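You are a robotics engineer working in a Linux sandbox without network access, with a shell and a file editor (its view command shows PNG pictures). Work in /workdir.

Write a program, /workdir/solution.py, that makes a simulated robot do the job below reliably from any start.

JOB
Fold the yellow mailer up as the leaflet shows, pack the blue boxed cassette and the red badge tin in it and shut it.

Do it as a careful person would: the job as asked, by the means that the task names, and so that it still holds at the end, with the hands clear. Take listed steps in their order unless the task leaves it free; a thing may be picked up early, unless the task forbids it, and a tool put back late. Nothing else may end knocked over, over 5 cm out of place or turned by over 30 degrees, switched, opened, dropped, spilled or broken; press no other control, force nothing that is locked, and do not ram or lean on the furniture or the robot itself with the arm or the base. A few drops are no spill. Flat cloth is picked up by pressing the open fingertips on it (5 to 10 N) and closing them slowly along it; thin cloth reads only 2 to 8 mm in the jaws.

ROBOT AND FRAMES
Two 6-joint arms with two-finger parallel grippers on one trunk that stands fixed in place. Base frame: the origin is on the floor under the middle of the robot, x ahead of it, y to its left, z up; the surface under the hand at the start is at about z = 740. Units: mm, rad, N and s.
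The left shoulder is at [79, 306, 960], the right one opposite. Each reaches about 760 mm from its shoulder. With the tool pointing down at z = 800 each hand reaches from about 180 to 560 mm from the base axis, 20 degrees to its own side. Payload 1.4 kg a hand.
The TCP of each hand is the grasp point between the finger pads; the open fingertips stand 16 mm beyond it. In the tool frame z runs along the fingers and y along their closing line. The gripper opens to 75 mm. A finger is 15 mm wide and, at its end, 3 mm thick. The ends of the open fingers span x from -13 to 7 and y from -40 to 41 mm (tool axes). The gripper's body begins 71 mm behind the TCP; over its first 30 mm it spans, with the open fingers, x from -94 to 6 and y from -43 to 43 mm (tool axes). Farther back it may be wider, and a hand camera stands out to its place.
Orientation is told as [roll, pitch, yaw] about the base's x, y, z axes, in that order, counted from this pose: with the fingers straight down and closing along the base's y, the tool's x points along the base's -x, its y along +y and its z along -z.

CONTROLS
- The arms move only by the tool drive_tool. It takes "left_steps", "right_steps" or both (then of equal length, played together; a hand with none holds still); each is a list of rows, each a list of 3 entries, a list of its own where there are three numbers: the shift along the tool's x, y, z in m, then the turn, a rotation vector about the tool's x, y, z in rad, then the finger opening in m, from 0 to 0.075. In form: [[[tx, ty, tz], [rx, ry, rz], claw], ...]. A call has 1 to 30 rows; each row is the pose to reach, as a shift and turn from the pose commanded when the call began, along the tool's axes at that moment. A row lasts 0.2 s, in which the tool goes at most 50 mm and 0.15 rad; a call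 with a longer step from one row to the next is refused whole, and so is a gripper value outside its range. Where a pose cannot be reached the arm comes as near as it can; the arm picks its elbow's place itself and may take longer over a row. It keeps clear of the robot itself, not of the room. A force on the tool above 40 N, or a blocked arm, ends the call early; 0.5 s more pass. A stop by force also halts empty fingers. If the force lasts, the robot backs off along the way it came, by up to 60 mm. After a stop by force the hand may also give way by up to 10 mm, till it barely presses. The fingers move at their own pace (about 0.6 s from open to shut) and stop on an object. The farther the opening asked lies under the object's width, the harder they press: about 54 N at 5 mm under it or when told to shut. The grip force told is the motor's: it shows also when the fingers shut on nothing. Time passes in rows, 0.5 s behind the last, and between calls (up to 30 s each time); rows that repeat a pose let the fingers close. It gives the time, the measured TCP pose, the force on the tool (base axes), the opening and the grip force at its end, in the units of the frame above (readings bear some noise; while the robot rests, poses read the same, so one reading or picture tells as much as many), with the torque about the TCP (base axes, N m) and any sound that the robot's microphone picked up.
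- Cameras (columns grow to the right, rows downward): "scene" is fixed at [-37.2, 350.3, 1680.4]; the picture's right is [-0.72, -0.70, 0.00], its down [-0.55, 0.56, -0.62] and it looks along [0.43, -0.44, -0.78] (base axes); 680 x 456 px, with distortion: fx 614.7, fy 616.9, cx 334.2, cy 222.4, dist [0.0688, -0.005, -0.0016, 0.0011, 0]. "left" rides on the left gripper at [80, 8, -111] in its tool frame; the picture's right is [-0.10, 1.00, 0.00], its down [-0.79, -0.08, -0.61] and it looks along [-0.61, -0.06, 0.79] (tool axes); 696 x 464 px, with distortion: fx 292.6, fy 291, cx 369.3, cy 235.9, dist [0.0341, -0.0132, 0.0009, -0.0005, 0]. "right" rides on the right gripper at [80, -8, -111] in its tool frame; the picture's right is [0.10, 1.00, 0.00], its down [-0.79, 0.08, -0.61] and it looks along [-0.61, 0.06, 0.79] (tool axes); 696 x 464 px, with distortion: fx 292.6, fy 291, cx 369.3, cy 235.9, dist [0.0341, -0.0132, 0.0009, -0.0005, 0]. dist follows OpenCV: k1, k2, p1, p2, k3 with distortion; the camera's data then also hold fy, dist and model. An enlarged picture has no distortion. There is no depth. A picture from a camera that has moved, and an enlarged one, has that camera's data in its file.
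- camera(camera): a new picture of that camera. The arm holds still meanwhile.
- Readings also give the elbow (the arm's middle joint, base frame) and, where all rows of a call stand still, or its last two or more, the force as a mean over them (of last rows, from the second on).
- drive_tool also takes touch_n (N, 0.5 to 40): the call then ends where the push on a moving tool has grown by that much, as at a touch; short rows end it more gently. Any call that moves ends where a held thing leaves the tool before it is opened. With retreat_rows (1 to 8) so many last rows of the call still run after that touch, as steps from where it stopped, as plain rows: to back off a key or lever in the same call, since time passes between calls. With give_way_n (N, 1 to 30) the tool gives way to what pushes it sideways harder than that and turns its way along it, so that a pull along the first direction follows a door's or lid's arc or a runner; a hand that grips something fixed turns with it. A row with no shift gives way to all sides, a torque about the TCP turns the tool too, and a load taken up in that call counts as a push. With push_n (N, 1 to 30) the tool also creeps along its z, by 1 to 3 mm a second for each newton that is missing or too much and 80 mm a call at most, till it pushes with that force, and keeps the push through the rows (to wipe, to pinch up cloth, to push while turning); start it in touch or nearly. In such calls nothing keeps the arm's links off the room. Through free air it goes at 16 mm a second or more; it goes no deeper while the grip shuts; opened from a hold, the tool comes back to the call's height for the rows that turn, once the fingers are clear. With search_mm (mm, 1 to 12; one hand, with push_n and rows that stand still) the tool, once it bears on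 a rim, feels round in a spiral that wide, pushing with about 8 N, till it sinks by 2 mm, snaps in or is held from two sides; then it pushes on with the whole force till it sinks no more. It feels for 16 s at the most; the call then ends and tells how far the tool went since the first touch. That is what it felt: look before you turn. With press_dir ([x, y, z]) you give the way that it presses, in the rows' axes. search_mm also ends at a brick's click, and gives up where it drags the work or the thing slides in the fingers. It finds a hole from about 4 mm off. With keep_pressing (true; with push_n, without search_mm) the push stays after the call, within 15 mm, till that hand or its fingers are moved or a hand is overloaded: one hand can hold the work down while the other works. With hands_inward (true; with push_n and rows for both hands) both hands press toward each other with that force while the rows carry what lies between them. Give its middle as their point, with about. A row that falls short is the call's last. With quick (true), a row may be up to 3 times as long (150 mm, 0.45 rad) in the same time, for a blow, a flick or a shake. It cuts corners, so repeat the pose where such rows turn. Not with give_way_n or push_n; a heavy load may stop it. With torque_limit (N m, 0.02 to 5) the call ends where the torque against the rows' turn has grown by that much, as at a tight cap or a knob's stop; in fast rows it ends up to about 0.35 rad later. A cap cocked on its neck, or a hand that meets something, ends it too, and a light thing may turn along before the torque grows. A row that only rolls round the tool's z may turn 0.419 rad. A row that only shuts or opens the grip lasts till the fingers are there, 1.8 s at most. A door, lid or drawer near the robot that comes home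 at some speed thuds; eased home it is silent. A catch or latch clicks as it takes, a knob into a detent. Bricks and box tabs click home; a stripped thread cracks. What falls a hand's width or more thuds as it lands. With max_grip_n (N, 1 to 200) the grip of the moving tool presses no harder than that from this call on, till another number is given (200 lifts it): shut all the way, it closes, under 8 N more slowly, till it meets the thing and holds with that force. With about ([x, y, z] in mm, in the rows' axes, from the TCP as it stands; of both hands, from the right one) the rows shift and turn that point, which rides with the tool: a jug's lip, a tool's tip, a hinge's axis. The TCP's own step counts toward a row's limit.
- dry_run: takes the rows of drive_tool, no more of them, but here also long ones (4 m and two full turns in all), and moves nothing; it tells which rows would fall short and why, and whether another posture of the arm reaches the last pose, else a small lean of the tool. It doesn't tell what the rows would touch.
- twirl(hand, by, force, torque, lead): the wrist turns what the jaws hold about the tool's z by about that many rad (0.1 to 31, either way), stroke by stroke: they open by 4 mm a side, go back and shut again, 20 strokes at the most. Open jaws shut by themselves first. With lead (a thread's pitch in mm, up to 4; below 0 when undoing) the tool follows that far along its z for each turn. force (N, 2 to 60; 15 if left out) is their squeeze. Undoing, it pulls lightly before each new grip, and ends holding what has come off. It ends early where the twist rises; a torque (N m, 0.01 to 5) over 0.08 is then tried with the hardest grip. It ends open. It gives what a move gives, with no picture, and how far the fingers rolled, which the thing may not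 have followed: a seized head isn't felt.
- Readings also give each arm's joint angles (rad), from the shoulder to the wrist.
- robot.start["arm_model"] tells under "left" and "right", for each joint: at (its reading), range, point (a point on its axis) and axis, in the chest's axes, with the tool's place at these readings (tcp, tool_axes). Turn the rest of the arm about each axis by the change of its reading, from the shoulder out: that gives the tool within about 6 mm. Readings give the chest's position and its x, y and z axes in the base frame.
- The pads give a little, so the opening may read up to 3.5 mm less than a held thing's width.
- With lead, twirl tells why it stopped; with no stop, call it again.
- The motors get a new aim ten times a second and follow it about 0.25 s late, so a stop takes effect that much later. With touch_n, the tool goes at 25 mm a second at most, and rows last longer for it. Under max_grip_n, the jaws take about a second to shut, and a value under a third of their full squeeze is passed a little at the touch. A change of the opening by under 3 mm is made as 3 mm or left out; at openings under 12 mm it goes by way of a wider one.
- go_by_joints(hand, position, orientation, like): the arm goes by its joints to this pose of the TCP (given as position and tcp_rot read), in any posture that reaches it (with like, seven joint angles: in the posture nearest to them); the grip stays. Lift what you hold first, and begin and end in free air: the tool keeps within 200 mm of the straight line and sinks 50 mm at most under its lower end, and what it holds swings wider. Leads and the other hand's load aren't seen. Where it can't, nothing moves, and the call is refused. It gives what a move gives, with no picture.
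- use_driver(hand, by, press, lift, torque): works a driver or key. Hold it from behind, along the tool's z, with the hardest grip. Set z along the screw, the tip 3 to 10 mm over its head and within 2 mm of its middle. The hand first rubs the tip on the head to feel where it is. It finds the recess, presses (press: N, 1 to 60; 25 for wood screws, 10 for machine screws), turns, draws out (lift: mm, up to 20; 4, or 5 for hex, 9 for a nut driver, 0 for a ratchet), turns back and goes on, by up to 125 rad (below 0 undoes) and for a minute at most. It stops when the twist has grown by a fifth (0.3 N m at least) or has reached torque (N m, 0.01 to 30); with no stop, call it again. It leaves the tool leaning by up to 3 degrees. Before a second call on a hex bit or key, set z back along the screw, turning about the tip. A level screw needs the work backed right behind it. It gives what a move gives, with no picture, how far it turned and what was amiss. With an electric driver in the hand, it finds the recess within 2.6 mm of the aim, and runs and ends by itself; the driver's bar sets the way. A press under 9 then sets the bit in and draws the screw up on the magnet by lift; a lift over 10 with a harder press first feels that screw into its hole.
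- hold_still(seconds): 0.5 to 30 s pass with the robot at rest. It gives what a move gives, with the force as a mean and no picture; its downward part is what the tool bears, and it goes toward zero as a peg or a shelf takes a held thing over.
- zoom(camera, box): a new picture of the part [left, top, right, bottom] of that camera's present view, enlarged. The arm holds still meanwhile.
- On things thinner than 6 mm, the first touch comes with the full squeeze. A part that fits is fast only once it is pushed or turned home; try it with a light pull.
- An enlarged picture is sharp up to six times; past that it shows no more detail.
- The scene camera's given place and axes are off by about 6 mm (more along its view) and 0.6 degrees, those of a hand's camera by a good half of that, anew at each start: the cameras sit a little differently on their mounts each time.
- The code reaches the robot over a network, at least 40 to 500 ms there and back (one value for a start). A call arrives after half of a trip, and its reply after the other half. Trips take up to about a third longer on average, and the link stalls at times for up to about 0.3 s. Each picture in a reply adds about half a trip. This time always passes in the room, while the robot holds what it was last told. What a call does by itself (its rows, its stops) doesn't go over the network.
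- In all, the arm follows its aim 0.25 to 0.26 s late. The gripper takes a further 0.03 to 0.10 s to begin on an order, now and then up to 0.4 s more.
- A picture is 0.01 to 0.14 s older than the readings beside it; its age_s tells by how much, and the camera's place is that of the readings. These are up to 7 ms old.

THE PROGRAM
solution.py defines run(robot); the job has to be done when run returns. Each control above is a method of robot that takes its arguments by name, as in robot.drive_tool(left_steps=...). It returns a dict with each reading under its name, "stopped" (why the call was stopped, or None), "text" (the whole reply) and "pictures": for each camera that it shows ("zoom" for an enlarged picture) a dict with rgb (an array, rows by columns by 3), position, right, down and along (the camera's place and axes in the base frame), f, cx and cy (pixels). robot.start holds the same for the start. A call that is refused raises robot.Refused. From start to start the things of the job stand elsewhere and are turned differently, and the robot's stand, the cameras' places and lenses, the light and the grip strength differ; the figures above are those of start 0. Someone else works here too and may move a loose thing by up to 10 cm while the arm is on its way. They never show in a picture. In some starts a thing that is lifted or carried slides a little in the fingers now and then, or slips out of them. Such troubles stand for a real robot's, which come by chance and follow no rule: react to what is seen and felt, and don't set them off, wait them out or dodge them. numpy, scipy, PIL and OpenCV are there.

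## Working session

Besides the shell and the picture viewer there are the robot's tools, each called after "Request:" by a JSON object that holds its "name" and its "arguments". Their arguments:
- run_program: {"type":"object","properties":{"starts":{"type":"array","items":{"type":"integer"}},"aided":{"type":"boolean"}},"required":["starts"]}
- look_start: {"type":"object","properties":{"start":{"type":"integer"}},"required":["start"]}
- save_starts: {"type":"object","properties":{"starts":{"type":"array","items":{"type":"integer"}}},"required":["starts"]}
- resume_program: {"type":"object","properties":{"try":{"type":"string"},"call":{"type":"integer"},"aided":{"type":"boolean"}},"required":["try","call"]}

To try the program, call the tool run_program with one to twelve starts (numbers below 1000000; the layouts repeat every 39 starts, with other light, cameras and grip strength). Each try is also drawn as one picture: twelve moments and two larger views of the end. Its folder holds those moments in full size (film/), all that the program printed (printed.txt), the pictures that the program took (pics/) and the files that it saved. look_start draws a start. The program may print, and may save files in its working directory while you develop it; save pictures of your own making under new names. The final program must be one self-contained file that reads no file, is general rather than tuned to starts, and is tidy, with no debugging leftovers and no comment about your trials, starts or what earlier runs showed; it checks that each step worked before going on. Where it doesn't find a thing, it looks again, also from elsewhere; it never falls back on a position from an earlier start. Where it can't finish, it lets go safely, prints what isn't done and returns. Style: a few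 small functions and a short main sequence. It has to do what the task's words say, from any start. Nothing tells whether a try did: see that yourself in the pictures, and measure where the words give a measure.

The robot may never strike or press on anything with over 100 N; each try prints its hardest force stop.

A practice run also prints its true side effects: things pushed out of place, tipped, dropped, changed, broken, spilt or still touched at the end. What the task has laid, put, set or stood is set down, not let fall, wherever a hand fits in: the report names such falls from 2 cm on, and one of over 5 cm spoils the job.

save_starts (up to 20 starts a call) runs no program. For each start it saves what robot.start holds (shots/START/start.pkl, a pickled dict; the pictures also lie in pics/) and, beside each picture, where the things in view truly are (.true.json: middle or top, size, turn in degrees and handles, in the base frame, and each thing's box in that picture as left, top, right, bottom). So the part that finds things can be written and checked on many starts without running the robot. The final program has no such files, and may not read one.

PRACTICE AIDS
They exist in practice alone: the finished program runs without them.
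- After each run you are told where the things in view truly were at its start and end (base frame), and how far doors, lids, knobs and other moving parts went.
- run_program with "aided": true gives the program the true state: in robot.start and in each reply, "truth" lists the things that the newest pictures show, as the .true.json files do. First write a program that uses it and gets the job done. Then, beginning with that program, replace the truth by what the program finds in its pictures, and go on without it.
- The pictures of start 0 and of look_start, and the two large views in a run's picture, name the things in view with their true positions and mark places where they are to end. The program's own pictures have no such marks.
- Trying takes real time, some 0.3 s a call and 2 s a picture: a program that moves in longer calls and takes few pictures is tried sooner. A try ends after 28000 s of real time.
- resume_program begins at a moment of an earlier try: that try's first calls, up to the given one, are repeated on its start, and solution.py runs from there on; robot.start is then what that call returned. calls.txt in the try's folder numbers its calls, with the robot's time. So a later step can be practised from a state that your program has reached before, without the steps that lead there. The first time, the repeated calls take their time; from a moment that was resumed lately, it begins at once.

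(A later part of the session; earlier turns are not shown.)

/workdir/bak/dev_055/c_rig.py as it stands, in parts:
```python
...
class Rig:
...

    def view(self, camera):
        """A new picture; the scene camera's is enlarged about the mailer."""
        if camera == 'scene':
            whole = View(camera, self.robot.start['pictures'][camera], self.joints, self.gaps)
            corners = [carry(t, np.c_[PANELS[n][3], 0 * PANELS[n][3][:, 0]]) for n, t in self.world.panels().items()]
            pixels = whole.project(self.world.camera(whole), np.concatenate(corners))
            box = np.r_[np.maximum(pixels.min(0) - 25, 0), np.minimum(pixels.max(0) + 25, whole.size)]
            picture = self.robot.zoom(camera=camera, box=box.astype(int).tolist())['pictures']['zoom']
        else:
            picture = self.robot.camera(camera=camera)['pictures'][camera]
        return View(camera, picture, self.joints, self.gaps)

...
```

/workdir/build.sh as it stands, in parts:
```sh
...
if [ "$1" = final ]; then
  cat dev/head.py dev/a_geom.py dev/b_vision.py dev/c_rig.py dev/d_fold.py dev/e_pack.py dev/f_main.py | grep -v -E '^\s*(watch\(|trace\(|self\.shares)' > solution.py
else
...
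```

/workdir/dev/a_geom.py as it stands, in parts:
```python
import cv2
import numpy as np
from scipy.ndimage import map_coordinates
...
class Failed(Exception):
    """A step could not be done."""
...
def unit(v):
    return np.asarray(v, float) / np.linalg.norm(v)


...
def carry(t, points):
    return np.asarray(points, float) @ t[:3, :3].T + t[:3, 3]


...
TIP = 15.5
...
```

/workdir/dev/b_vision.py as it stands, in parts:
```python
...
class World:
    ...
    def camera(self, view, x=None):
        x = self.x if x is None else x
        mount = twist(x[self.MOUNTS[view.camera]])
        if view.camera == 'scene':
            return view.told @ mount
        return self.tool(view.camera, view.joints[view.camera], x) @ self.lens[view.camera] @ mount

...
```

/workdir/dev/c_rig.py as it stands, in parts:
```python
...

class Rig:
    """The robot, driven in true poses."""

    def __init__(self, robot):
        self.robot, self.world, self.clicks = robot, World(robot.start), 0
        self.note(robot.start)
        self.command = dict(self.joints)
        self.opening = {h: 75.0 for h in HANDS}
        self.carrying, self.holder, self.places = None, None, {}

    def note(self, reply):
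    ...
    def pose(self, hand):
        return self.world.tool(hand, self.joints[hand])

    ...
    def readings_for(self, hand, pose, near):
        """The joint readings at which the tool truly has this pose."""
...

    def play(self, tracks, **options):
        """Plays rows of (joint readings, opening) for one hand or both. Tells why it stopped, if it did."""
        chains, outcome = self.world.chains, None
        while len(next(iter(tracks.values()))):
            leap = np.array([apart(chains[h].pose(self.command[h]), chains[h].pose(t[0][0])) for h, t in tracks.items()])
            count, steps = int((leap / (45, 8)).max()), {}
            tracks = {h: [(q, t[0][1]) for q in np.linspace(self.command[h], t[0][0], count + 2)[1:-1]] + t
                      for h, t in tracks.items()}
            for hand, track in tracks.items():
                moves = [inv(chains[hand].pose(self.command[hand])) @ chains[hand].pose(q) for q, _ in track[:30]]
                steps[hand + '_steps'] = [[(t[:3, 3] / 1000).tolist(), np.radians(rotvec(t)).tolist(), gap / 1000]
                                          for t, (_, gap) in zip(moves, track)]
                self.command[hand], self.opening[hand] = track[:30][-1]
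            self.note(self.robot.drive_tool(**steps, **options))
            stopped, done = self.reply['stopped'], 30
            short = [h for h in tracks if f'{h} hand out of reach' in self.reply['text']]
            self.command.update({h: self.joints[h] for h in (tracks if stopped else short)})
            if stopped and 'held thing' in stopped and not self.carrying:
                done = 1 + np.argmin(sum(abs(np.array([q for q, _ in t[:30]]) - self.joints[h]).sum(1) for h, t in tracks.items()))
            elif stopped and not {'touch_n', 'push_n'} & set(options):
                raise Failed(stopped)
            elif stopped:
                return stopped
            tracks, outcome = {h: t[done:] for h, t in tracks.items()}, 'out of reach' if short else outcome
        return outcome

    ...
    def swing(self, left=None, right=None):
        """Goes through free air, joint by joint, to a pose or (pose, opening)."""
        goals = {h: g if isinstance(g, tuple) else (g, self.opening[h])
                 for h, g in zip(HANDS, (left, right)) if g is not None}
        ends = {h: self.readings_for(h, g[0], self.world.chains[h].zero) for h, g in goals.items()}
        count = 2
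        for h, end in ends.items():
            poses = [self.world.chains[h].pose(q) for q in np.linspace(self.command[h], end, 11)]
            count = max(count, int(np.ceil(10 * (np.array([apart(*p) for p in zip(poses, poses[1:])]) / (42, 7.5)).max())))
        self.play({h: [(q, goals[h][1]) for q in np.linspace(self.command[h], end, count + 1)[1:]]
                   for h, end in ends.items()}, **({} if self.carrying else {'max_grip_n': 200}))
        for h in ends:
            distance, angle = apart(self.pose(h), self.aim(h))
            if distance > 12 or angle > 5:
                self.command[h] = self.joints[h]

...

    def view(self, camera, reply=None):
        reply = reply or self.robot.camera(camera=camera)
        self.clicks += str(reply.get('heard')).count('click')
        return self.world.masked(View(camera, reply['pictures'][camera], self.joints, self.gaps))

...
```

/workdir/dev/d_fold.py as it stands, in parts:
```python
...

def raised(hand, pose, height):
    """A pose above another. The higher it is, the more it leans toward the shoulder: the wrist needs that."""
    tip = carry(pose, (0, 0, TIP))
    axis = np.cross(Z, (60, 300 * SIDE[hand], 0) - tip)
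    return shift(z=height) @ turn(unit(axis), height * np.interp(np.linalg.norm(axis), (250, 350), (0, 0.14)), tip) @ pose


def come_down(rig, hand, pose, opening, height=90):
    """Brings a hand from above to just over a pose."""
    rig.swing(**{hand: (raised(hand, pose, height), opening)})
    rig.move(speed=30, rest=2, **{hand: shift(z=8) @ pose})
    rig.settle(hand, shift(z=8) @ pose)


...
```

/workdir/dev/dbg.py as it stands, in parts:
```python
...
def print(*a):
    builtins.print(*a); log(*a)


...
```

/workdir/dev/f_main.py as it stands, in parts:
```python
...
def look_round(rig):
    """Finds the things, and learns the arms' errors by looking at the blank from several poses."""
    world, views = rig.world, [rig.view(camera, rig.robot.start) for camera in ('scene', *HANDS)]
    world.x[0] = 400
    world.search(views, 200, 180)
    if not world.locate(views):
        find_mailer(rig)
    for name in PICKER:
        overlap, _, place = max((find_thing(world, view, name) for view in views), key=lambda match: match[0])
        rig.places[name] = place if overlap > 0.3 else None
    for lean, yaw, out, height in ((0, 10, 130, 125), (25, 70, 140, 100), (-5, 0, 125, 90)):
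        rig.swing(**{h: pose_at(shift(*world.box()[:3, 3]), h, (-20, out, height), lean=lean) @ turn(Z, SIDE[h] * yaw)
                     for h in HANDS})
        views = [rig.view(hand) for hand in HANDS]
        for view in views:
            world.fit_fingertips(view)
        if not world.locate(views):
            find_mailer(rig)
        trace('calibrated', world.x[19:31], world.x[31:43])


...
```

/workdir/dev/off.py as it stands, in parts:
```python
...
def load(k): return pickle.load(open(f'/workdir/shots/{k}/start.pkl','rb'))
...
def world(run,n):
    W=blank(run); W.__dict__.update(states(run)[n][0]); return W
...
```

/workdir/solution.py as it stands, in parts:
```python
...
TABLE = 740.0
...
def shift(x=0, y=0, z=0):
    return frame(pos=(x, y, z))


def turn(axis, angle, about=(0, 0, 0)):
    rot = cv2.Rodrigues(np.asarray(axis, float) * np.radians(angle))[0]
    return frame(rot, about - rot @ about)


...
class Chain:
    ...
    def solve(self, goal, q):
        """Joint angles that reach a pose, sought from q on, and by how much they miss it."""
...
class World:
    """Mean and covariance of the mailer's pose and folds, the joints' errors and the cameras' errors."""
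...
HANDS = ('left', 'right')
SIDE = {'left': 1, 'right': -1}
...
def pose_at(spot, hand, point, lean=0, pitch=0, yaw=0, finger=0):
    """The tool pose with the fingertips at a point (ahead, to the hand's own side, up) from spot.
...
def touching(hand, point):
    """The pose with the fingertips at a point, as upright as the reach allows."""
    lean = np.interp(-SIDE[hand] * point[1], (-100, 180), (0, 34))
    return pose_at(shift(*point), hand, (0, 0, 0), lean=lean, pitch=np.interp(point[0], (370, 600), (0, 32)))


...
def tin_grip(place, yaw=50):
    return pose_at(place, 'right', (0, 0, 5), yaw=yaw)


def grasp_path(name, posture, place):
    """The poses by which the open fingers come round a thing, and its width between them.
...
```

```bash
cd /workdir && cat dev/e_pack.py && ls shots | tr '\n' ' '
```

```text
# ---------------------------------------------------------------- tin and cassette

PICKER = {'cassette': 'left', 'tin': 'right'}
FLOOR = TABLE + 2 * HALF_CARD


def aside(rig, hand):
    """A pose that leaves all the room in front of the robot to the other arm."""
    return pose_at(shift(330, 0, TABLE), hand, (0, 370, 170), lean=10, pitch=10), 75


def seek(rig, name):
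    """Finds the tin or the cassette from close above it, if need be after looking from elsewhere."""
    hand = PICKER[name]
    rig.swing(**{OTHER[hand]: aside(rig, OTHER[hand])})
    lookouts = [(x, SIDE[hand] * y) for y in (300, 470, 170) for x in (340, 470)]
    last = rig.places.get(name)
    for _ in range(12):
        x, y = lookouts.pop(0) if last is None else last[:2, 3]
        rig.swing(**{hand: (raised(hand, pose_at(shift(max(x - 25, 300), y, TABLE), hand, (0, 0, 0)), 135), 75)})
        overlap, posture, last = find_thing(rig.world, rig.view(hand), name)
        trace('seek', name, round(overlap, 2), posture, None if last is None else (last[:2, 3], rotvec(last)[2:]), truly(name))
        if overlap > 0.7 and np.linalg.norm(last[:2, 3] - (x, y)) < 40:
            rig.places[name] = last
            return posture, last
        if overlap < 0.3:
            last = None
            if not lookouts:
                break
    raise Failed(f'the {name} is not to be seen')


def tin_grip(place, yaw=50):
    return pose_at(place, 'right', (0, 0, 5), yaw=yaw)


def grasp_path(name, posture, place):
    """The poses by which the open fingers come round a thing, and its width between them.

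    They only just span a flat cassette: the front one pushes it a little while the other comes down behind it.
    """
    if name == 'tin':
        return [tin_grip(place)], 49
    if posture == 'upright':
        return [pose_at(place, 'left', (0, 0, 54), yaw=90)], 16
    bearing = np.degrees(np.arctan2(place[1, 3] - 300, place[0, 3] - 60))
    place = place @ turn(Z, 180 * (rotvec(place)[2] < bearing - 20))
    return [pose_at(place, 'left', (ahead, 0, 7), lean=-tilt, yaw=90, finger=-37.5)
            for ahead, tilt in ((-48, 22), (-36, 22), (-33, 10), (-31, 0))], 69


def take(rig, name):
    """Shuts the fingers from above on the tin or the cassette. Tells how it lay."""
    hand = PICKER[name]
    for _ in range(3):
        posture, place = seek(rig, name)
        path, width = grasp_path(name, posture, place)
        come_down(rig, hand, shift(z=22) @ path[0], 75, 55)
        lag = rig.aim(hand) @ inv(shift(z=30) @ path[0])
        overlap, _, there = find_thing(rig.world, rig.view(hand), name)
        trace('closer', name, round(overlap, 2), None if there is None else (there[:2, 3], rotvec(there)[2:]), truly(name))
        if overlap > 0.3 and apart(there, place)[0] < 12:
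            break
        let_up(rig, hand, height=55)
    rig.move(speed=12, rest=1, **{hand: lag @ path[0]})
    rig.settle(hand, path[0])
    lag = rig.aim(hand) @ inv(path[0])
    rig.move(speed=4, **{hand: [lag @ pose for pose in path]})
    rig.move(rest=8, max_grip_n=25, **{hand: (rig.aim(hand), 0)})
    watch(rig, 'grasped', hand)
    if abs(rig.gaps[hand] - width) > 4:
        raise Failed(f'the fingers missed the {name}')
    rig.carrying = name
    return posture


def bring(rig, hand, goal):
    """Carries what a hand holds to a pose over the box, coming from the side to keep clear of the lid."""
    grip = rig.aim(hand)
    rig.move(speed=18, **{hand: [shift(z=30) @ grip, raised(hand, grip, 60), shift(y=195 * SIDE[hand]) @ goal, goal]})
    rig.settle(hand, goal)


def drag_thing(rig, hand, place, by):
    """Slides a thing with the closed fingertips pressed on its middle. Gives the height at which they met it."""
    come_down(rig, hand, pose_at(shift(*place[:2, 3], TABLE), hand, (0, 0, 78), lean=15, pitch=20), 0, 20)
    rig.press(hand, 5, rest=50)
    watch(rig, 'stood', hand)
    goal = rig.tip(hand) + by - 3 * unit(by)
    for _ in range(3):
        rig.press(hand, 5, shift(*(goal - rig.tip(hand))[:2]) @ rig.aim(hand), speed=4, rest=3)
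    watch(rig, 'stood', hand)
    let_up(rig, hand, height=80)
    return goal[2]


def park_tin(rig, beyond):
    """Moves the tin to the right where it takes up room that the folding needs."""
    if seek(rig, 'tin')[1][1, 3] < beyond + 15:
        return
    take(rig, 'tin')
    x, y = rig.places['tin'][:2, 3]
    start, move = rig.aim('right'), shift(min(470 - x, 0), beyond - y)
    rig.move(speed=15, rest=1, right=[shift(z=10) @ start, shift(z=10) @ move @ start, move @ start])
    rig.carrying, rig.places['tin'] = None, move @ rig.places['tin']
    rig.move(rest=3, right=(move @ start, 75))
    rig.move(right=raised('right', move @ start, 80))
    if seek(rig, 'tin')[1][1, 3] > beyond + 20:
        raise Failed('the tin slipped from the fingers')


def lay_cassette_down(rig):
    """Stands the cassette on its edge at the back wall and lets it down flat along the front finger."""
    hand, spot = 'left', rig.spot() @ shift(y=-2)

    def standing(ahead, height, tilt):
        return spot @ shift(ahead, 0, height) @ turn(Y, -tilt) @ pose_at(np.eye(4), hand, (0, 0, 46), yaw=90)

    def letting(ahead, height, tilt, opening):
        return pose_at(spot, hand, (ahead, 0, height), lean=-tilt, yaw=90, finger=-opening / 2), opening
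    bring(rig, hand, standing(5, 78, 12))
    rig.move(speed=10, rest=1, left=[standing(22, 40, 20), standing(34, 14, 25), standing(42, 10, 25)])
    rig.press(hand, 4, rest=6)
    watch(rig, 'stood', hand)
    rig.rebase(hand)
    rig.carrying = None
    rig.move(speed=4, rest=1, left=[letting(13, 42, 25, 20), letting(-2, 33, 18, 40), letting(-18, 26, 10, 48),
                                    letting(-33, 24, 2, 50)])
    rig.move(left=[letting(-26, 70, 5, 50), letting(-36, 110, 12, 50)])


def set_down(rig, hand, goal, opening):
    """Lowers what a hand holds flat into the box till it touches, and lets go."""
    bring(rig, hand, shift(z=TABLE + 85 - carry(goal, (0, 0, TIP))[2]) @ goal)
    rig.move(speed=10, rest=1, **{hand: shift(z=8) @ goal})
    rig.press(hand, 4, rest=6)
    watch(rig, 'stood', hand)
    rig.carrying = None
    rig.move(rest=4, **{hand: (rig.aim(hand), opening)})
    let_up(rig, hand, height=80)


def put_cassette(rig):
    """Takes the cassette out of its stand, or off the table if it has fallen, and puts it into the box."""
    posture, place = seek(rig, 'cassette')
    across, along, _ = carry(inv(rig.places['stand']), place[:3, 3])
    if posture == 'flat' and abs(across) < 88 and abs(along) < 120:
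        by = (np.copysign(100, across) - across) * rig.places['stand'][:3, 0]
        drag_thing(rig, 'left', place, by)
        rig.places['cassette'] = shift(*by) @ place
    posture, rig.places['cassette'] = take(rig, 'cassette'), None
    if posture == 'upright':
        lay_cassette_down(rig)
    else:
        set_down(rig, 'left', pose_at(rig.spot(), 'left', (0, 0, 10), yaw=90), 75)


def put_tin(rig):
    _, rig.places['tin'] = take(rig, 'tin'), None
    set_down(rig, 'right', tin_grip(rig.spot() @ shift(z=HALF_CARD + 17), 90), 62)


def look_in(rig, name, bed):
    """Looks into the box for a thing. If it is there, gives its frame and whether it seems to lie flat on its bed."""
    hand = PICKER[name]
    rig.swing(**{hand: (pose_at(rig.spot(), hand, (-22, 10, 125), lean=-12, yaw=90), 75)})
    overlap, posture, place = find_thing(rig.world, rig.view(hand), name, bed)
    trace('packed?', name, round(overlap, 2), posture, None if place is None else (place[:2, 3], rotvec(place)[2:]), truly(name))
    rig.move(**{hand: shift(y=110 * SIDE[hand]) @ rig.aim(hand)})
    stand_back(rig, hand)
    survey(rig, hand)
    if overlap > 0.3 and all(abs(carry(inv(rig.spot()), place[:3, 3]))[:2] < (56, 85)):
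        return place, overlap > 0.78 and posture == 'flat'
    return None


def pack(rig, name, put, bed, middle, play):
    """Puts a thing into the box, and sees that it lies flat within so much play of a middle, clear of the lid's flaps."""
    if rig.places[name] is not None or not look_in(rig, name, bed):
        put(rig)
    for _ in range(3):
        found = look_in(rig, name, bed)
        if not found:
            raise Failed(f'the {name} is not in the box')
        place, flat = found
        lie = inv(rig.spot()) @ place
        if flat and all(abs(lie[:2, 3] - middle) < play) and abs(rotvec(lie)[2]) < 12:
            return
        goal = middle if flat else (np.copysign(12, -lie[0, 3]), 0)
        height = drag_thing(rig, PICKER[name], place, rig.spot()[:3, :2] @ (goal - lie[:2, 3]))
    if height > bed + 25:
        raise Failed(f'the {name} does not lie flat in the box')


# ---------------------------------------------------------------- the lid

# The angles of lid and tuck flap; the left hand's tilt, yaw and opening; its front fingertip's distance from the crease.
CLOSING = [(-90, 92, 34, 128, 36, 35), (-10, 102, 26, 112, 55, 39), (-7, 118, 9, 95, 57, 35), (-4, 122, 4, 90, 40, 35),
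           (22, 106, 0, 90, 45, 41), (45, 112, 12, 90, 45, 38.5), (68, 119, 18, 90, 45, 31)]


def lid_spot(rig):
    """Like spot, but on the lid's crease with z along the lid."""
    return rig.world.panels()['lid'] @ shift(y=114.8) @ turn(X, -90) @ turn(Z, 90)


def wing_pose(spot, hand, out, forward, opening, turned=0):
    """The pose with the front fingertip so far out from a wing's crease and in front of the lid."""
    swung = turn(Z, SIDE[hand] * turned, (0, 72 * SIDE[hand], 0))
    yaw = np.interp(out, (-20, 14, 85), (90, 82, 72))
    return pose_at(spot @ swung, hand, (-forward, 72 + out, 52), yaw=yaw, pitch=65, finger=-opening / 2), opening


def twist_wing(rig, hand):
    """Gives a wing its first bend between both fingers, so that the loose lid is not pushed away."""
    spot, name = lid_spot(rig), ('wing', MAILER_SIDE[hand])
    rig.swing(**{hand: wing_pose(spot, hand, 85, 25, 50)})
    rig.move(speed=15, rest=1, **{hand: wing_pose(spot, hand, 14, 25, 50)})
    rig.move(rest=4, **{hand: wing_pose(spot, hand, 14, 3, 6)})
    rig.move(speed=8, rest=15, **{hand: [wing_pose(spot, hand, 14, 3, 6, a) for a in np.linspace(12, 92, 7)]})
    watch(rig, 'twisted', hand)
    rig.move(speed=12, **{hand: [wing_pose(spot, hand, 18, 12, 30, 75), wing_pose(spot, hand, 25, 20, 45, 45),
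                                 wing_pose(spot, hand, 85, 20, 45, 35)]})
    rig.world.expect(name, 45, 10)
    rig.world.doubt(2 + NAMES.index('lid'), 4)
    stand_back(rig, hand)
    survey(rig, *HANDS, moved=(3, 3, 1))
    rig.world.expect(name, min(rig.world.angle(name), 55), 3)


def squeeze_wing(rig, hand, gap):
    """Pushes a wing round with the front finger and squeezes it against the lid, which the other finger backs."""
    spot, name = lid_spot(rig), ('wing', MAILER_SIDE[hand])

    def holding(radius, angle):
        out, forward = behind(radius, angle)
        return wing_pose(spot, hand, out, forward, max(forward, 0) + 16)
    first = rig.world.angle(name) - 25
    rig.swing(**{hand: holding(85, min(first, 25))})
    rig.move(speed=15, **{hand: holding(42, first)})
    rig.settle(hand, holding(42, first)[0])
    rig.move(speed=8, rest=1, **{hand: [holding(np.interp(a, (30, 90), (42, 36)), a) for a in np.linspace(first, 135, 8)[1:]]})
    rig.settle(hand, holding(36, 135)[0], gain=1)
    lag = rig.aim(hand) @ inv(holding(36, 135)[0])
    rig.move(speed=5, rest=6, max_grip_n=30, **{hand: (lag @ wing_pose(spot, hand, -33, gap - 1.5, gap)[0], gap)})
    rig.wait(10)
    watch(rig, 'squeezed', hand)
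    rig.move(speed=10, **{hand: [holding(36, a) for a in (135, 110, 85)] + [wing_pose(spot, hand, 90, 36, 56)]})
    rig.world.expect(name, 95, 8)
    rig.world.doubt(2 + NAMES.index('lid'), 8)
    stand_back(rig, hand)
    survey(rig, *HANDS, moved=(4, 4, 2))


def check_wings(rig):
    """Looks anew at the wings with both hands, and gives the smaller of their angles."""
    wings = [('wing', side) for side in (1, -1)]
    for name in wings:
        rig.world.expect(name, rig.world.angle(name), 6)
    stand_back(rig, *HANDS)
    survey(rig, *HANDS, moved=(3, 3, 1))
    return min(map(rig.world.angle, wings))


def fold_wing(rig, hand):
    name = ('wing', MAILER_SIDE[hand])
    if rig.world.angle(name) > 88:
        return
    carry_box(rig, rig.places['lid'], 30)
    hold_wall(rig, OTHER[hand], -34, 36)
    for _ in range(3):
        if rig.world.angle(name) < 25:
            twist_wing(rig, hand)
    set_crease(rig, name, lambda angle: squeeze_wing(rig, hand, 3 + 33 * np.sin(np.radians(angle))), 156, 88, 95)
    release_wall(rig, OTHER[hand])


def back_up(rig, hand):
    """Sets the closed fingertips behind the back wall, under the open lid."""
    def tip(ahead, out, height, tilt=22):
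        place = rig.spot() @ shift(ahead, SIDE[hand] * out, height) @ turn(Y, tilt) @ turn(X, -58 * SIDE[hand])
        return pose_at(place, hand, (0, 0, 0), yaw=35)
    rig.swing(**{hand: (tip(60, 160, 100, 0), 0)})
    rig.move(**{hand: [tip(75, 120, 35, 12), tip(75, 70, 24), tip(75, 33, 24)]})
    rig.settle(hand, tip(75, 33, 24))
    rig.move(speed=8, rest=2, **{hand: shift(x=-20) @ rig.aim(hand)})


def on_lid(lid, along, off=0):
    """A point by the lid, seen from the side: ahead of the box's middle, and up."""
    return (54, 60.8) + polar(along, 90 + lid) + polar(off, lid)


def cupping(spot, point, tilt, yaw, opening, finger=-0.5):
    """The left hand's pose with its front fingertip at a point, tilted toward the robot."""
    place = spot @ shift(point[0], -18, point[1]) @ turn(Y, -tilt) @ turn(X, -14)
    return pose_at(place, 'left', (0, 0, 0), yaw=yaw, finger=finger * opening), opening


def guiding(spot, lid, tuck, tilt, yaw, opening, along):
    """The pose that holds lid and tuck flap at these angles.

    At first the front finger's slope bears on the flap's rim; later its tip is on the flap and the other on the lid.
    """
    slope, crease = lid + tuck, on_lid(lid, 104.7)
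    if slope < 100:
        point = polar(55.7, 90 + slope) - polar(55.7 - along, 90 + max(slope, 72)) + polar(6, tilt)
    else:
        point = polar(along, 90 + slope)
    return cupping(spot, crease + polar(1.4, slope) + point, tilt, yaw, opening)


def tuck_in(rig):
    """Folds the tuck flap and brings lid and flap down between the left fingers, while the right ones back the box."""
    back_up(rig, 'right')
    survey(rig, 'left', moved=(5, 5, 3))
    backing = shift(*rig.tip('right') - carry(rig.aim('right'), (1.5, 0, TIP)) - X) @ rig.aim('right')
    spot, lid = rig.spot(), rig.world.angle('lid') + rig.world.angle('back') - 90
    corners = np.array([(lid, min(rig.world.angle('tuck'), 45), *CLOSING[0][2:]), *CLOSING])
    corners[:, 0] = np.maximum(corners[:, 0], lid)
    path = np.concatenate([np.linspace(a, b, n + 1)[1:] for a, b, n in zip(corners, corners[1:], (5, 3, 3, 2, 4, 4, 4))])
    first = guiding(spot, *corners[0])[0]
    rig.swing(left=(shift(-20, 15, 38) @ first, 36))
    rig.move(left=shift(z=15) @ first)
    rig.settle('left', shift(z=15) @ first)
    rig.world.expect('lid', 15, 15)
    rig.world.expect('tuck', 62, 10)
    leads = {hand: np.zeros(3) for hand in HANDS}
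    for row in path:
        rise = np.interp(row[0], (-22, -5), (0, 1))
        rig.track(leads, left=guiding(spot, *row), right=(shift(0, 16 * rise, 28 * rise) @ backing, 0))
        if row[0] > 40 and leads['left'][0] + leads['left'][2] < -20:
            raise Failed('the lid does not come down')
    watch(rig, 'cupped', 'left')


def lower_lid(rig):
    tuck_in(rig)
    spot = rig.spot()
    rig.move(speed=6, rest=1, left=[cupping(spot, on_lid(a, 62, 0), tilt, 90, 70, 0.5) for a, tilt in ((78, 6), (87, 0))])
    watch(rig, 'low', 'left')
    rig.press('left', 12, rest=25)
    watch(rig, 'shut', 'left')
    let_up(rig, 'left', height=60)
    backing = rig.aim('right')
    rig.move(right=[shift(20, -40, 0) @ backing, shift(10, -120, 30) @ turn(Y, -15, rig.tip('right')) @ backing])
    rig.world.expect('lid', 88, 6)
    rig.world.expect('tuck', 88, 6)
    stand_back(rig, *HANDS)
    survey(rig, *HANDS)


def shut_lid(rig):
    """Lowers the lid and presses it home; the height of the fingertips tells whether it is right down."""
    check_wings(rig)
    if rig.world.angle('lid') < -10:
        for hand in HANDS:
            fold_wing(rig, hand)
    if rig.world.angle('lid') < 15:
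        turn_box(rig, rig.places['lid'])
    if rig.world.angle('lid') < 60:
        lower_lid(rig)
    if rig.world.angle('lid') < 60:
        raise Failed('the lid springs open')
    come_down(rig, 'left', pose_at(rig.spot(), 'left', (-28, 0, 78), lean=10), 0, 50)
    rig.press('left', 18, rest=50)
    watch(rig, 'home', 'left')
    height = rig.tip('left')[2] - TABLE
    let_up(rig, 'left', height=70)
    rig.world.expect('lid', 90 - 0.7 * (height - 62), 6)
    rig.wait(5)
    if check_wings(rig) < 45:
        raise Failed('a wing is outside')
    if height > 69 or rig.world.angle('lid') < 79:
        raise Failed('the lid does not stay right down')
0 1 10 11 12 13 14 15 16 17 18 19 2 3 39 4 40 41 42 43 44 45 46 47 48 49 5 50 51 52 53 54 55 56 57 58 6 7 8 9 
```

```bash
cd /workdir && cat > /tmp/reach.py <<'E'
import sys,pickle,glob
sys.path.insert(0,'/workdir')
from solution import *
st=pickle.load(open(sorted(glob.glob('/workdir/shots/*/start.pkl'))[0],'rb'))
w=World(st)
print({h:np.round(c.limits).tolist() for h,c in w.chains.items()})
for box in [(469,-95),(422,157),(438,-67),(375,167),(329,-99),(274,66),(500,-130),(500,180)]:
    out=[]
    for lean, yaw, o, height in ((0, 10, 130, 125), (25, 70, 140, 100), (-5, 0, 125, 90)):
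        for h in HANDS:
            p=pose_at(shift(*box,741.4), h, (-20, o, height), lean=lean) @ turn(Z, SIDE[h] * yaw)
            q,miss=w.chains[h].solve(p,w.chains[h].zero)
            lim=w.chains[h].limits
            m=np.minimum(q-lim[0],lim[1]-q)
            out.append(f'{h[0]} miss {miss:.1f} j{m.argmin()} {m.min():.1f}')
    print(box,' | '.join(out))
E
python3 /tmp/reach.py
```

```text
{'left': [[-148.0, -88.0, 2.0, -88.0, 2.0, -118.0], [173.0, 118.0, 175.0, 88.0, 178.0, 118.0]], 'right': [[-148.0, -88.0, 2.0, -88.0, 2.0, -118.0], [173.0, 118.0, 175.0, 88.0, 178.0, 118.0]]}
(469, -95) l miss 6.0 j3 0.0 | r miss 0.0 j3 20.4 | l miss 0.0 j3 37.6 | r miss 0.0 j3 32.6 | l miss 5.4 j3 0.0 | r miss 0.0 j3 25.5
(422, 157) l miss 0.0 j3 28.0 | r miss 4.5 j3 0.0 | l miss 0.0 j3 32.7 | r miss 0.0 j3 43.2 | l miss 0.0 j3 34.4 | r miss 1.0 j3 0.0
(438, -67) l miss 0.0 j3 14.3 | r miss 0.0 j3 24.2 | l miss 0.0 j3 43.0 | r miss 0.0 j3 38.3 | l miss 0.0 j3 16.1 | r miss 0.0 j3 28.8
(375, 167) l miss 0.0 j3 32.3 | r miss 0.0 j3 10.7 | l miss 0.0 j3 35.1 | r miss 0.0 j3 49.4 | l miss 0.0 j3 39.4 | r miss 0.0 j3 10.2
(329, -99) l miss 0.0 j3 26.1 | r miss 0.0 j3 34.4 | l miss 0.0 j3 56.0 | r miss 0.0 j3 43.8 | l miss 0.0 j3 27.7 | r miss 0.0 j3 40.6
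(274, 66) l miss 0.0 j3 35.5 | r miss 0.0 j3 32.2 | l miss 0.0 j2 34.9 | r miss 0.0 j2 45.4 | l miss 0.0 j3 41.7 | r miss 0.0 j3 34.8
(500, -130) l miss 7.1 j3 11.3 | r miss 0.0 j3 15.3 | l miss 0.0 j3 28.8 | r miss 0.0 j3 25.4 | l miss 5.2 j3 12.9 | r miss 0.0 j3 21.1
(500, 180) l miss 0.0 j3 15.8 | r miss 8.5 j3 11.1 | l miss 0.0 j3 21.1 | r miss 0.0 j3 20.8 | l miss 0.0 j3 22.6 | r miss 7.9 j3 11.3
```

```bash
cd /workdir; python3 - <<'E'
import json,glob
rows=[]
for s in range(20):
    seen={}
    for f in glob.glob(f'/workdir/shots/{s}/pics/*.true.json'):
        d=json.load(open(f))
        for t in (d if isinstance(d,list) else d.get('things',d)):
            if isinstance(t,dict): seen[t.get('name')]=t
    print(s,[(k.split()[-1],(v.get('middle') or v.get('top'))[:2]) for k,v in seen.items() if k in('yellow mailer','red badge tin','blue boxed cassette')])
E
```

```text
  File "<stdin>", line 9, in <module>
TypeError: 'NoneType' object is not subscriptable
```

View /workdir/runs/073_start30/film.png

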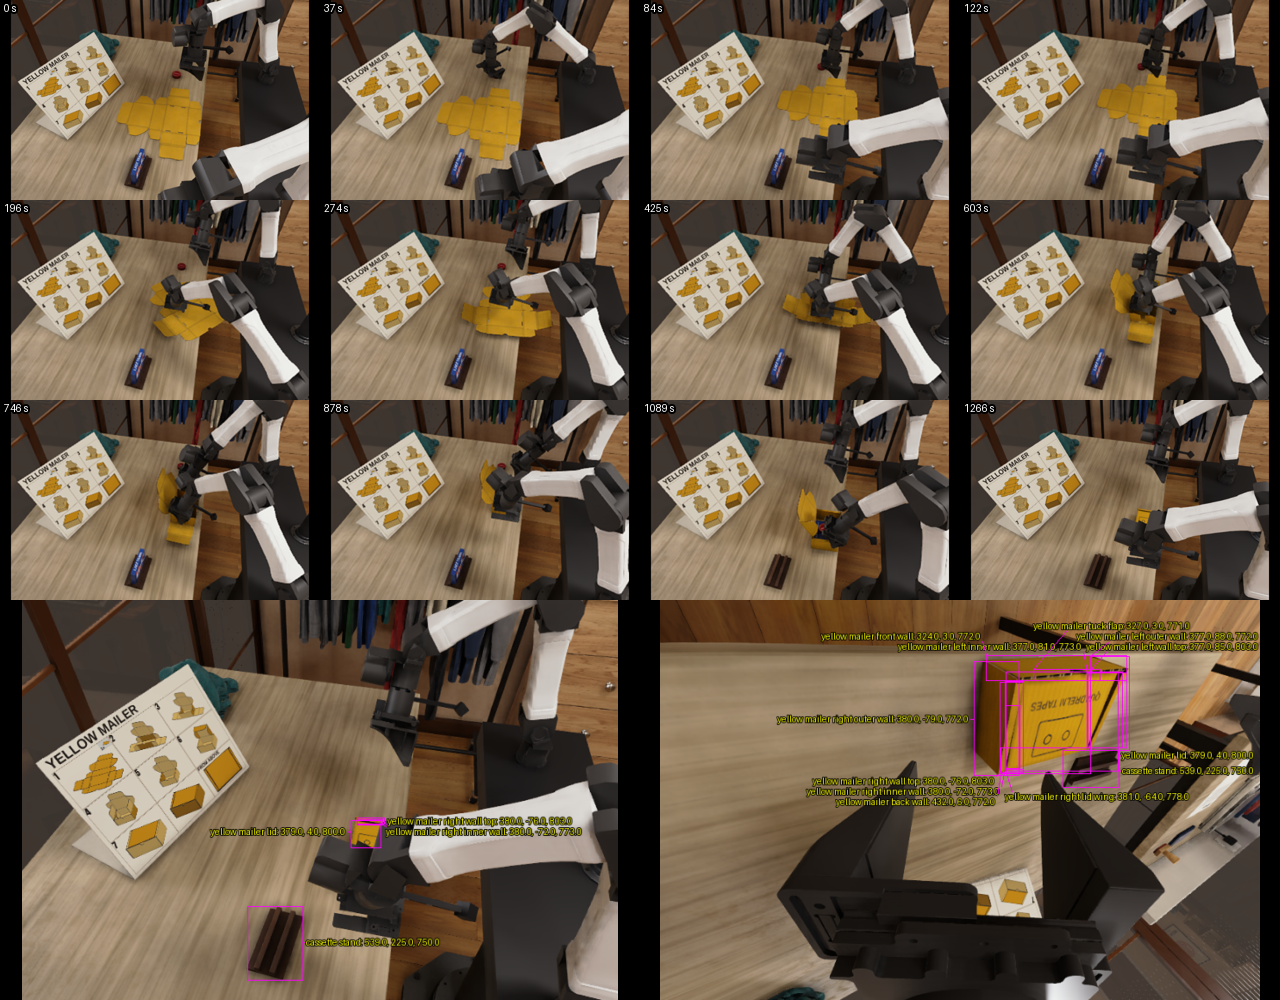

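```bash
cd /workdir && cp -r dev bak/dev_073 && python3 - <<'E'
import re
p='dev/c_rig.py'; s=open(p).read()
s=s.replace('''class Rig:
    """The robot, driven in true poses."""
''','''def leant(hand, pose, angle):
    """A pose leant about its fingertips toward the shoulder, which eases the wrist."""
    tip = carry(pose, (0, 0, TIP))
    return turn(unit(np.cross(Z, (60, 300 * SIDE[hand], 0) - tip)), angle, tip) @ pose


def raised(hand, pose, height):
    """A pose above another. The higher and the farther out it is, the more it leans."""
    reach = np.linalg.norm(carry(pose, (0, 0, TIP))[:2] - (60, 300 * SIDE[hand]))
    return shift(z=height) @ leant(hand, pose, height * np.interp(reach, (250, 350), (0, 0.14)))


class Rig:
    """The robot, driven in true poses."""
''')
s=s.replace('''    def play(self, tracks, **options):''','''    def readings_leaning(self, hand, pose):
        """The same for a pose in free air, which may lean as much as the reach demands."""
        for angle in range(0, 36, 5):
            with suppress(Failed):
                return self.readings_for(hand, leant(hand, pose, angle), self.world.chains[hand].zero)
        raise Failed(f'the {hand} hand cannot get near {np.round(pose[:3, 3])}')

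    def play(self, tracks, **options):''')
s=s.replace("ends = {h: self.readings_for(h, g[0], self.world.chains[h].zero) for h, g in goals.items()}","ends = {h: self.readings_leaning(h, g[0]) for h, g in goals.items()}")
open(p,'w').write(s)
p='dev/d_fold.py'; s=open(p).read()
a=s.index('def raised('); b=s.index('def come_down(')
s=s[:a]+s[b:]
open(p,'w').write(s)
p='dev/a_geom.py'; s=open(p).read()
s=s.replace('import cv2\n','from contextlib import suppress\n\nimport cv2\n',1)
open(p,'w').write(s)
p='dev/f_main.py'; s=open(p).read()
s=s.replace("[rig.view(camera, rig.robot.start) for camera in ('scene', *HANDS)]","[rig.view(camera) for camera in ('scene', *HANDS)]")
open(p,'w').write(s)
p='dev/c_rig.py'; s=open(p).read()
s=s.replace('''    def view(self, camera, reply=None):
        reply = reply or self.robot.camera(camera=camera)
''','''    def view(self, camera):
        reply = self.robot.camera(camera=camera)
''')
open(p,'w').write(s)
E
grep -n "view(" dev/*.py | grep -v "def " | cut -c1-170; cat build.sh; cat dev/head.py; cat dev/dbg.py | head -80
```

```text
dev/c_rig.py:178:        return self.world.locate([self.view(c) for c in cameras])
dev/e_pack.py:23:        overlap, posture, last = find_thing(rig.world, rig.view(hand), name)
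dev/e_pack.py:62:        overlap, _, there = find_thing(rig.world, rig.view(hand), name)
dev/e_pack.py:169:    overlap, posture, place = find_thing(rig.world, rig.view(hand), name, bed)
dev/f_main.py:10:        views = [rig.view(hand) for hand in HANDS]
dev/f_main.py:13:        rig.world.search(views + [rig.view('scene')], 200, 180)
dev/f_main.py:21:    world, views = rig.world, [rig.view(camera) for camera in ('scene', *HANDS)]
dev/f_main.py:32:        views = [rig.view(hand) for hand in HANDS]
dev/x_common.py:10:        vs = [rig.view(h) for h in HANDS]
#!/bin/bash
# build.sh ['python lines']  -> development build;  build.sh final -> final build
cd /workdir
if [ "$1" = final ]; then
  cat dev/head.py dev/a_geom.py dev/b_vision.py dev/c_rig.py dev/d_fold.py dev/e_pack.py dev/f_main.py | grep -v -E '^\s*(watch\(|trace\(|self\.shares)' > solution.py
else
  (cat dev/a_geom.py dev/b_vision.py dev/c_rig.py dev/d_fold.py dev/e_pack.py dev/f_main.py dev/dbg.py; echo; echo "$1") > solution.py
fi
python3 -c "import ast;ast.parse(open('solution.py').read())"; python3 -m pyflakes solution.py 2>/dev/null | head
"""Folds a roll-end mailer, packs the cassette and the badge tin in it, and shuts it.

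A model of the mailer's panels is fitted to the cameras' pictures, together with the errors of the arms and the
cameras. Each step works from that model, checks its result, and is tried again where it failed.
"""


# ================================================================ development only
import pickle, copy, builtins, traceback, time
np.set_printoptions(suppress=True, precision=1, linewidth=220)
TRUTH, RIG, COUNT = {}, [], [0]
_LOG = open('log.txt', 'a') if __name__ != '__main__' else None
THINGS = ('yellow mailer', 'blue boxed cassette', 'red badge tin')
TNAME = {'front': 'front wall', 'back': 'back wall', 'lid': 'lid', 'tuck': 'tuck flap'}
for _s, _w in ((1, 'right'), (-1, 'left')):
    TNAME.update({('front ear', _s): _w + ' front ear', ('back ear', _s): _w + ' back ear', ('wing', _s): _w + ' lid wing',
                  ('outer', _s): _w + ' outer wall', ('top', _s): _w + ' wall top', ('inner', _s): _w + ' inner wall'})


def log(*a):
    builtins.print(*a, file=_LOG, flush=True)


def print(*a):
    builtins.print(*a); log(*a)


def short(n):
    return n if isinstance(n, str) else {'front ear': 'fe', 'back ear': 'be'}.get(n[0], n[0][:3]) + ('R' if n[1] > 0 else 'L')


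def overlay(world, view, scale=1):
    im = np.clip(view.rgb, 0, 255)
    im = (255 * (im / 255) ** 0.8).astype(np.uint8)
    if scale != 1: im = cv2.resize(im, None, fx=scale, fy=scale, interpolation=cv2.INTER_CUBIC)
    if not hasattr(view, 'pose'): view.pose = world.camera(view)
    _, _, pixels, across = world.edges(view, world.x)
    if len(pixels):
        off, hit = find_edges(view, pixels, across, np.full(len(pixels), 3.0))
        for p, o, h in zip(pixels, off, hit):
            cv2.circle(im, tuple(np.round((p + .5) * scale - .5).astype(int)), 1, (0, 0, 255) if h and abs(o) < 1.8 else (255, 0, 0), -1)
    cs, _ = cv2.findContours(view.mask, cv2.RETR_LIST, cv2.CHAIN_APPROX_SIMPLE)
    cv2.drawContours(im, [(c * scale).astype(np.int32) for c in cs], -1, (0, 160, 0), 1)
    return im[..., ::-1]


def snapshot(rig):
    return ({k: v for k, v in rig.world.__dict__.items() if k != 'chains'},
            {k: v for k, v in rig.__dict__.items() if k not in ('robot', 'world', 'reply')})


def dump(name, what):
    with open(name, 'ab') as f: pickle.dump(what, f)


def loads(path):
    out = []
    with open(path, 'rb') as f:
        while True:
            try: out.append(pickle.load(f))
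            except EOFError: return out


class Spy:
    def __init__(self, robot, n=0):
        self._r = robot; self.start = robot.start; self.n = n; self.Refused = robot.Refused; self.keep(robot.start)
    def keep(self, r):
        self.t = r.get('t') or self.__dict__.get('t', 0)
        if r.get('pictures'):
            self.fresh = {t['name'].replace('yellow mailer ', ''): t for t in r.get('truth', [])}
            TRUTH.update(self.fresh)
            for p in r['pictures'].values(): p['call'], p['truth'] = self.n, self.fresh
    def __getattr__(self, name):
        def call(**kw):
            if RIG: dump('states.pkl', (self.n, *snapshot(RIG[0])))
            self.n += 1
            try: r = getattr(self._r, name)(**kw)
            except self.Refused as e:
                log(f'   [{self.n}] {name} REFUSED', str(e)[:200]); raise
            self.keep(r)
            odd = [l for l in r['text'].split('\n') if not l.startswith(('t:', 'left_', 'right_', 'chest', 'left joints', 'right joints', 'taken', 'stop')) and 'f, cx and cy' not in l]
            odd = [l for l in odd if not any(w in l for w in ('keeps pressing', 'pushes with', 'mean force', 'averaged'))]
            st = str(r['stopped'] or '').replace('stopped in ', '').replace('; the commanded pose is now the measured one', '').replace('(the readings are from after the stop)', '').replace('the force on the tool passed its limit at', 'FORCE')
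            if odd or (st and 'held thing' not in st): log(f'   [{self.n}]', st, '|', ' / '.join(odd)[:300])
            return r
```

```bash
cd /workdir && ./build.sh && cat > /tmp/reach2.py <<'E'
import sys,pickle,glob,os
os.chdir('/tmp')
sys.path.insert(0,'/workdir')
from solution import *
import builtins
P=builtins.print
st=pickle.load(open(sorted(glob.glob('/workdir/shots/*/start.pkl'))[0],'rb'))
w=World(st)
def margin(h,p):
    c=w.chains[h]; q,miss=c.solve(p,c.zero)
    return -miss if miss>0.5 else np.minimum(q-c.limits[0],c.limits[1]-q).min()
def table(title,h,f,xs,ys):
    P(title, '   y=',list(ys))
    for x in xs: P(f'  x={x}', ' '.join(f'{min(margin(h,p) for p in f(x,y)):5.0f}' for y in ys))
table('tin grasp','right',lambda x,y:[(g:=tin_grip(shift(x,y,TABLE))),shift(z=30)@g,raised('right',g,60),raised('right',shift(z=22)@g,55),raised('right',g,80)],range(320,600,40),range(-520,-170,50))
table('cassette grasp','left',lambda x,y:[(g:=grasp_path('cassette','upright',shift(x,y,TABLE))[0][0]),shift(z=30)@g,raised('left',g,60),raised('left',shift(z=22)@g,55)],range(320,600,40),range(160,500,50))
for h in HANDS:
  table('drag '+h,h,lambda x,y:[(g:=touching(h,np.array([x,y,TABLE]))),raised(h,g,70)],range(300,580,40),range(-200,230,50))
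E
python3 /tmp/reach2.py
```

```text
tin grasp    y= [-520, -470, -420, -370, -320, -270, -220]
  x=320    35    43    48    45    45    46    46
  x=360    39    46    49    48    48    47    47
  x=400    41    45    47    48    48    47    46
  x=440    36    39    41    42    43    42    40
  x=480    28    32    34    36    36    35    33
  x=520    14    21    25    27    27    26    23
  x=560    -6    -3    -1     8     9     4    -2
cassette grasp    y= [160, 210, 260, 310, 360, 410, 460]
  x=320    37    36    35    35    25    14     4
  x=360    38    38    38    35    25    16     7
  x=400    36    39    40    34    26    17     9
  x=440    32    34    36    33    26    18    11
  x=480    25    29    31    32    26    19    13
  x=520    16    21    24    25    25    20    14
  x=560    -2     6    12    14    15    13     9
drag left    y= [-200, -150, -100, -50, 0, 50, 100, 150, 200]
  x=300    58    62    67    64    60    57    52    50    48
  x=340    54    60    64    60    57    55    53    51    50
  x=380    48    55    59    56    53    51    49    53    54
  x=420    44    53    58    57    55    53    52    55    58
  x=460    36    49    55    59    57    55    54    58    61
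  x=500    12    45    51    56    59    58    57    62    65
  x=540    -3    32    46    52    56    59    60    65    68
drag right    y= [-200, -150, -100, -50, 0, 50, 100, 150, 200]
  x=300    48    50    52    57    60    64    67    62    58
  x=340    50    51    53    54    57    60    64    60    54
  x=380    54    53    49    51    53    56    59    55    48
  x=420    58    55    52    53    55    57    58    53    44
  x=460    61    58    54    55    57    59    55    49    36
  x=500    65    62    57    58    59    56    51    45    12
  x=540    68    65    60    59    56    52    46    32    -3
```

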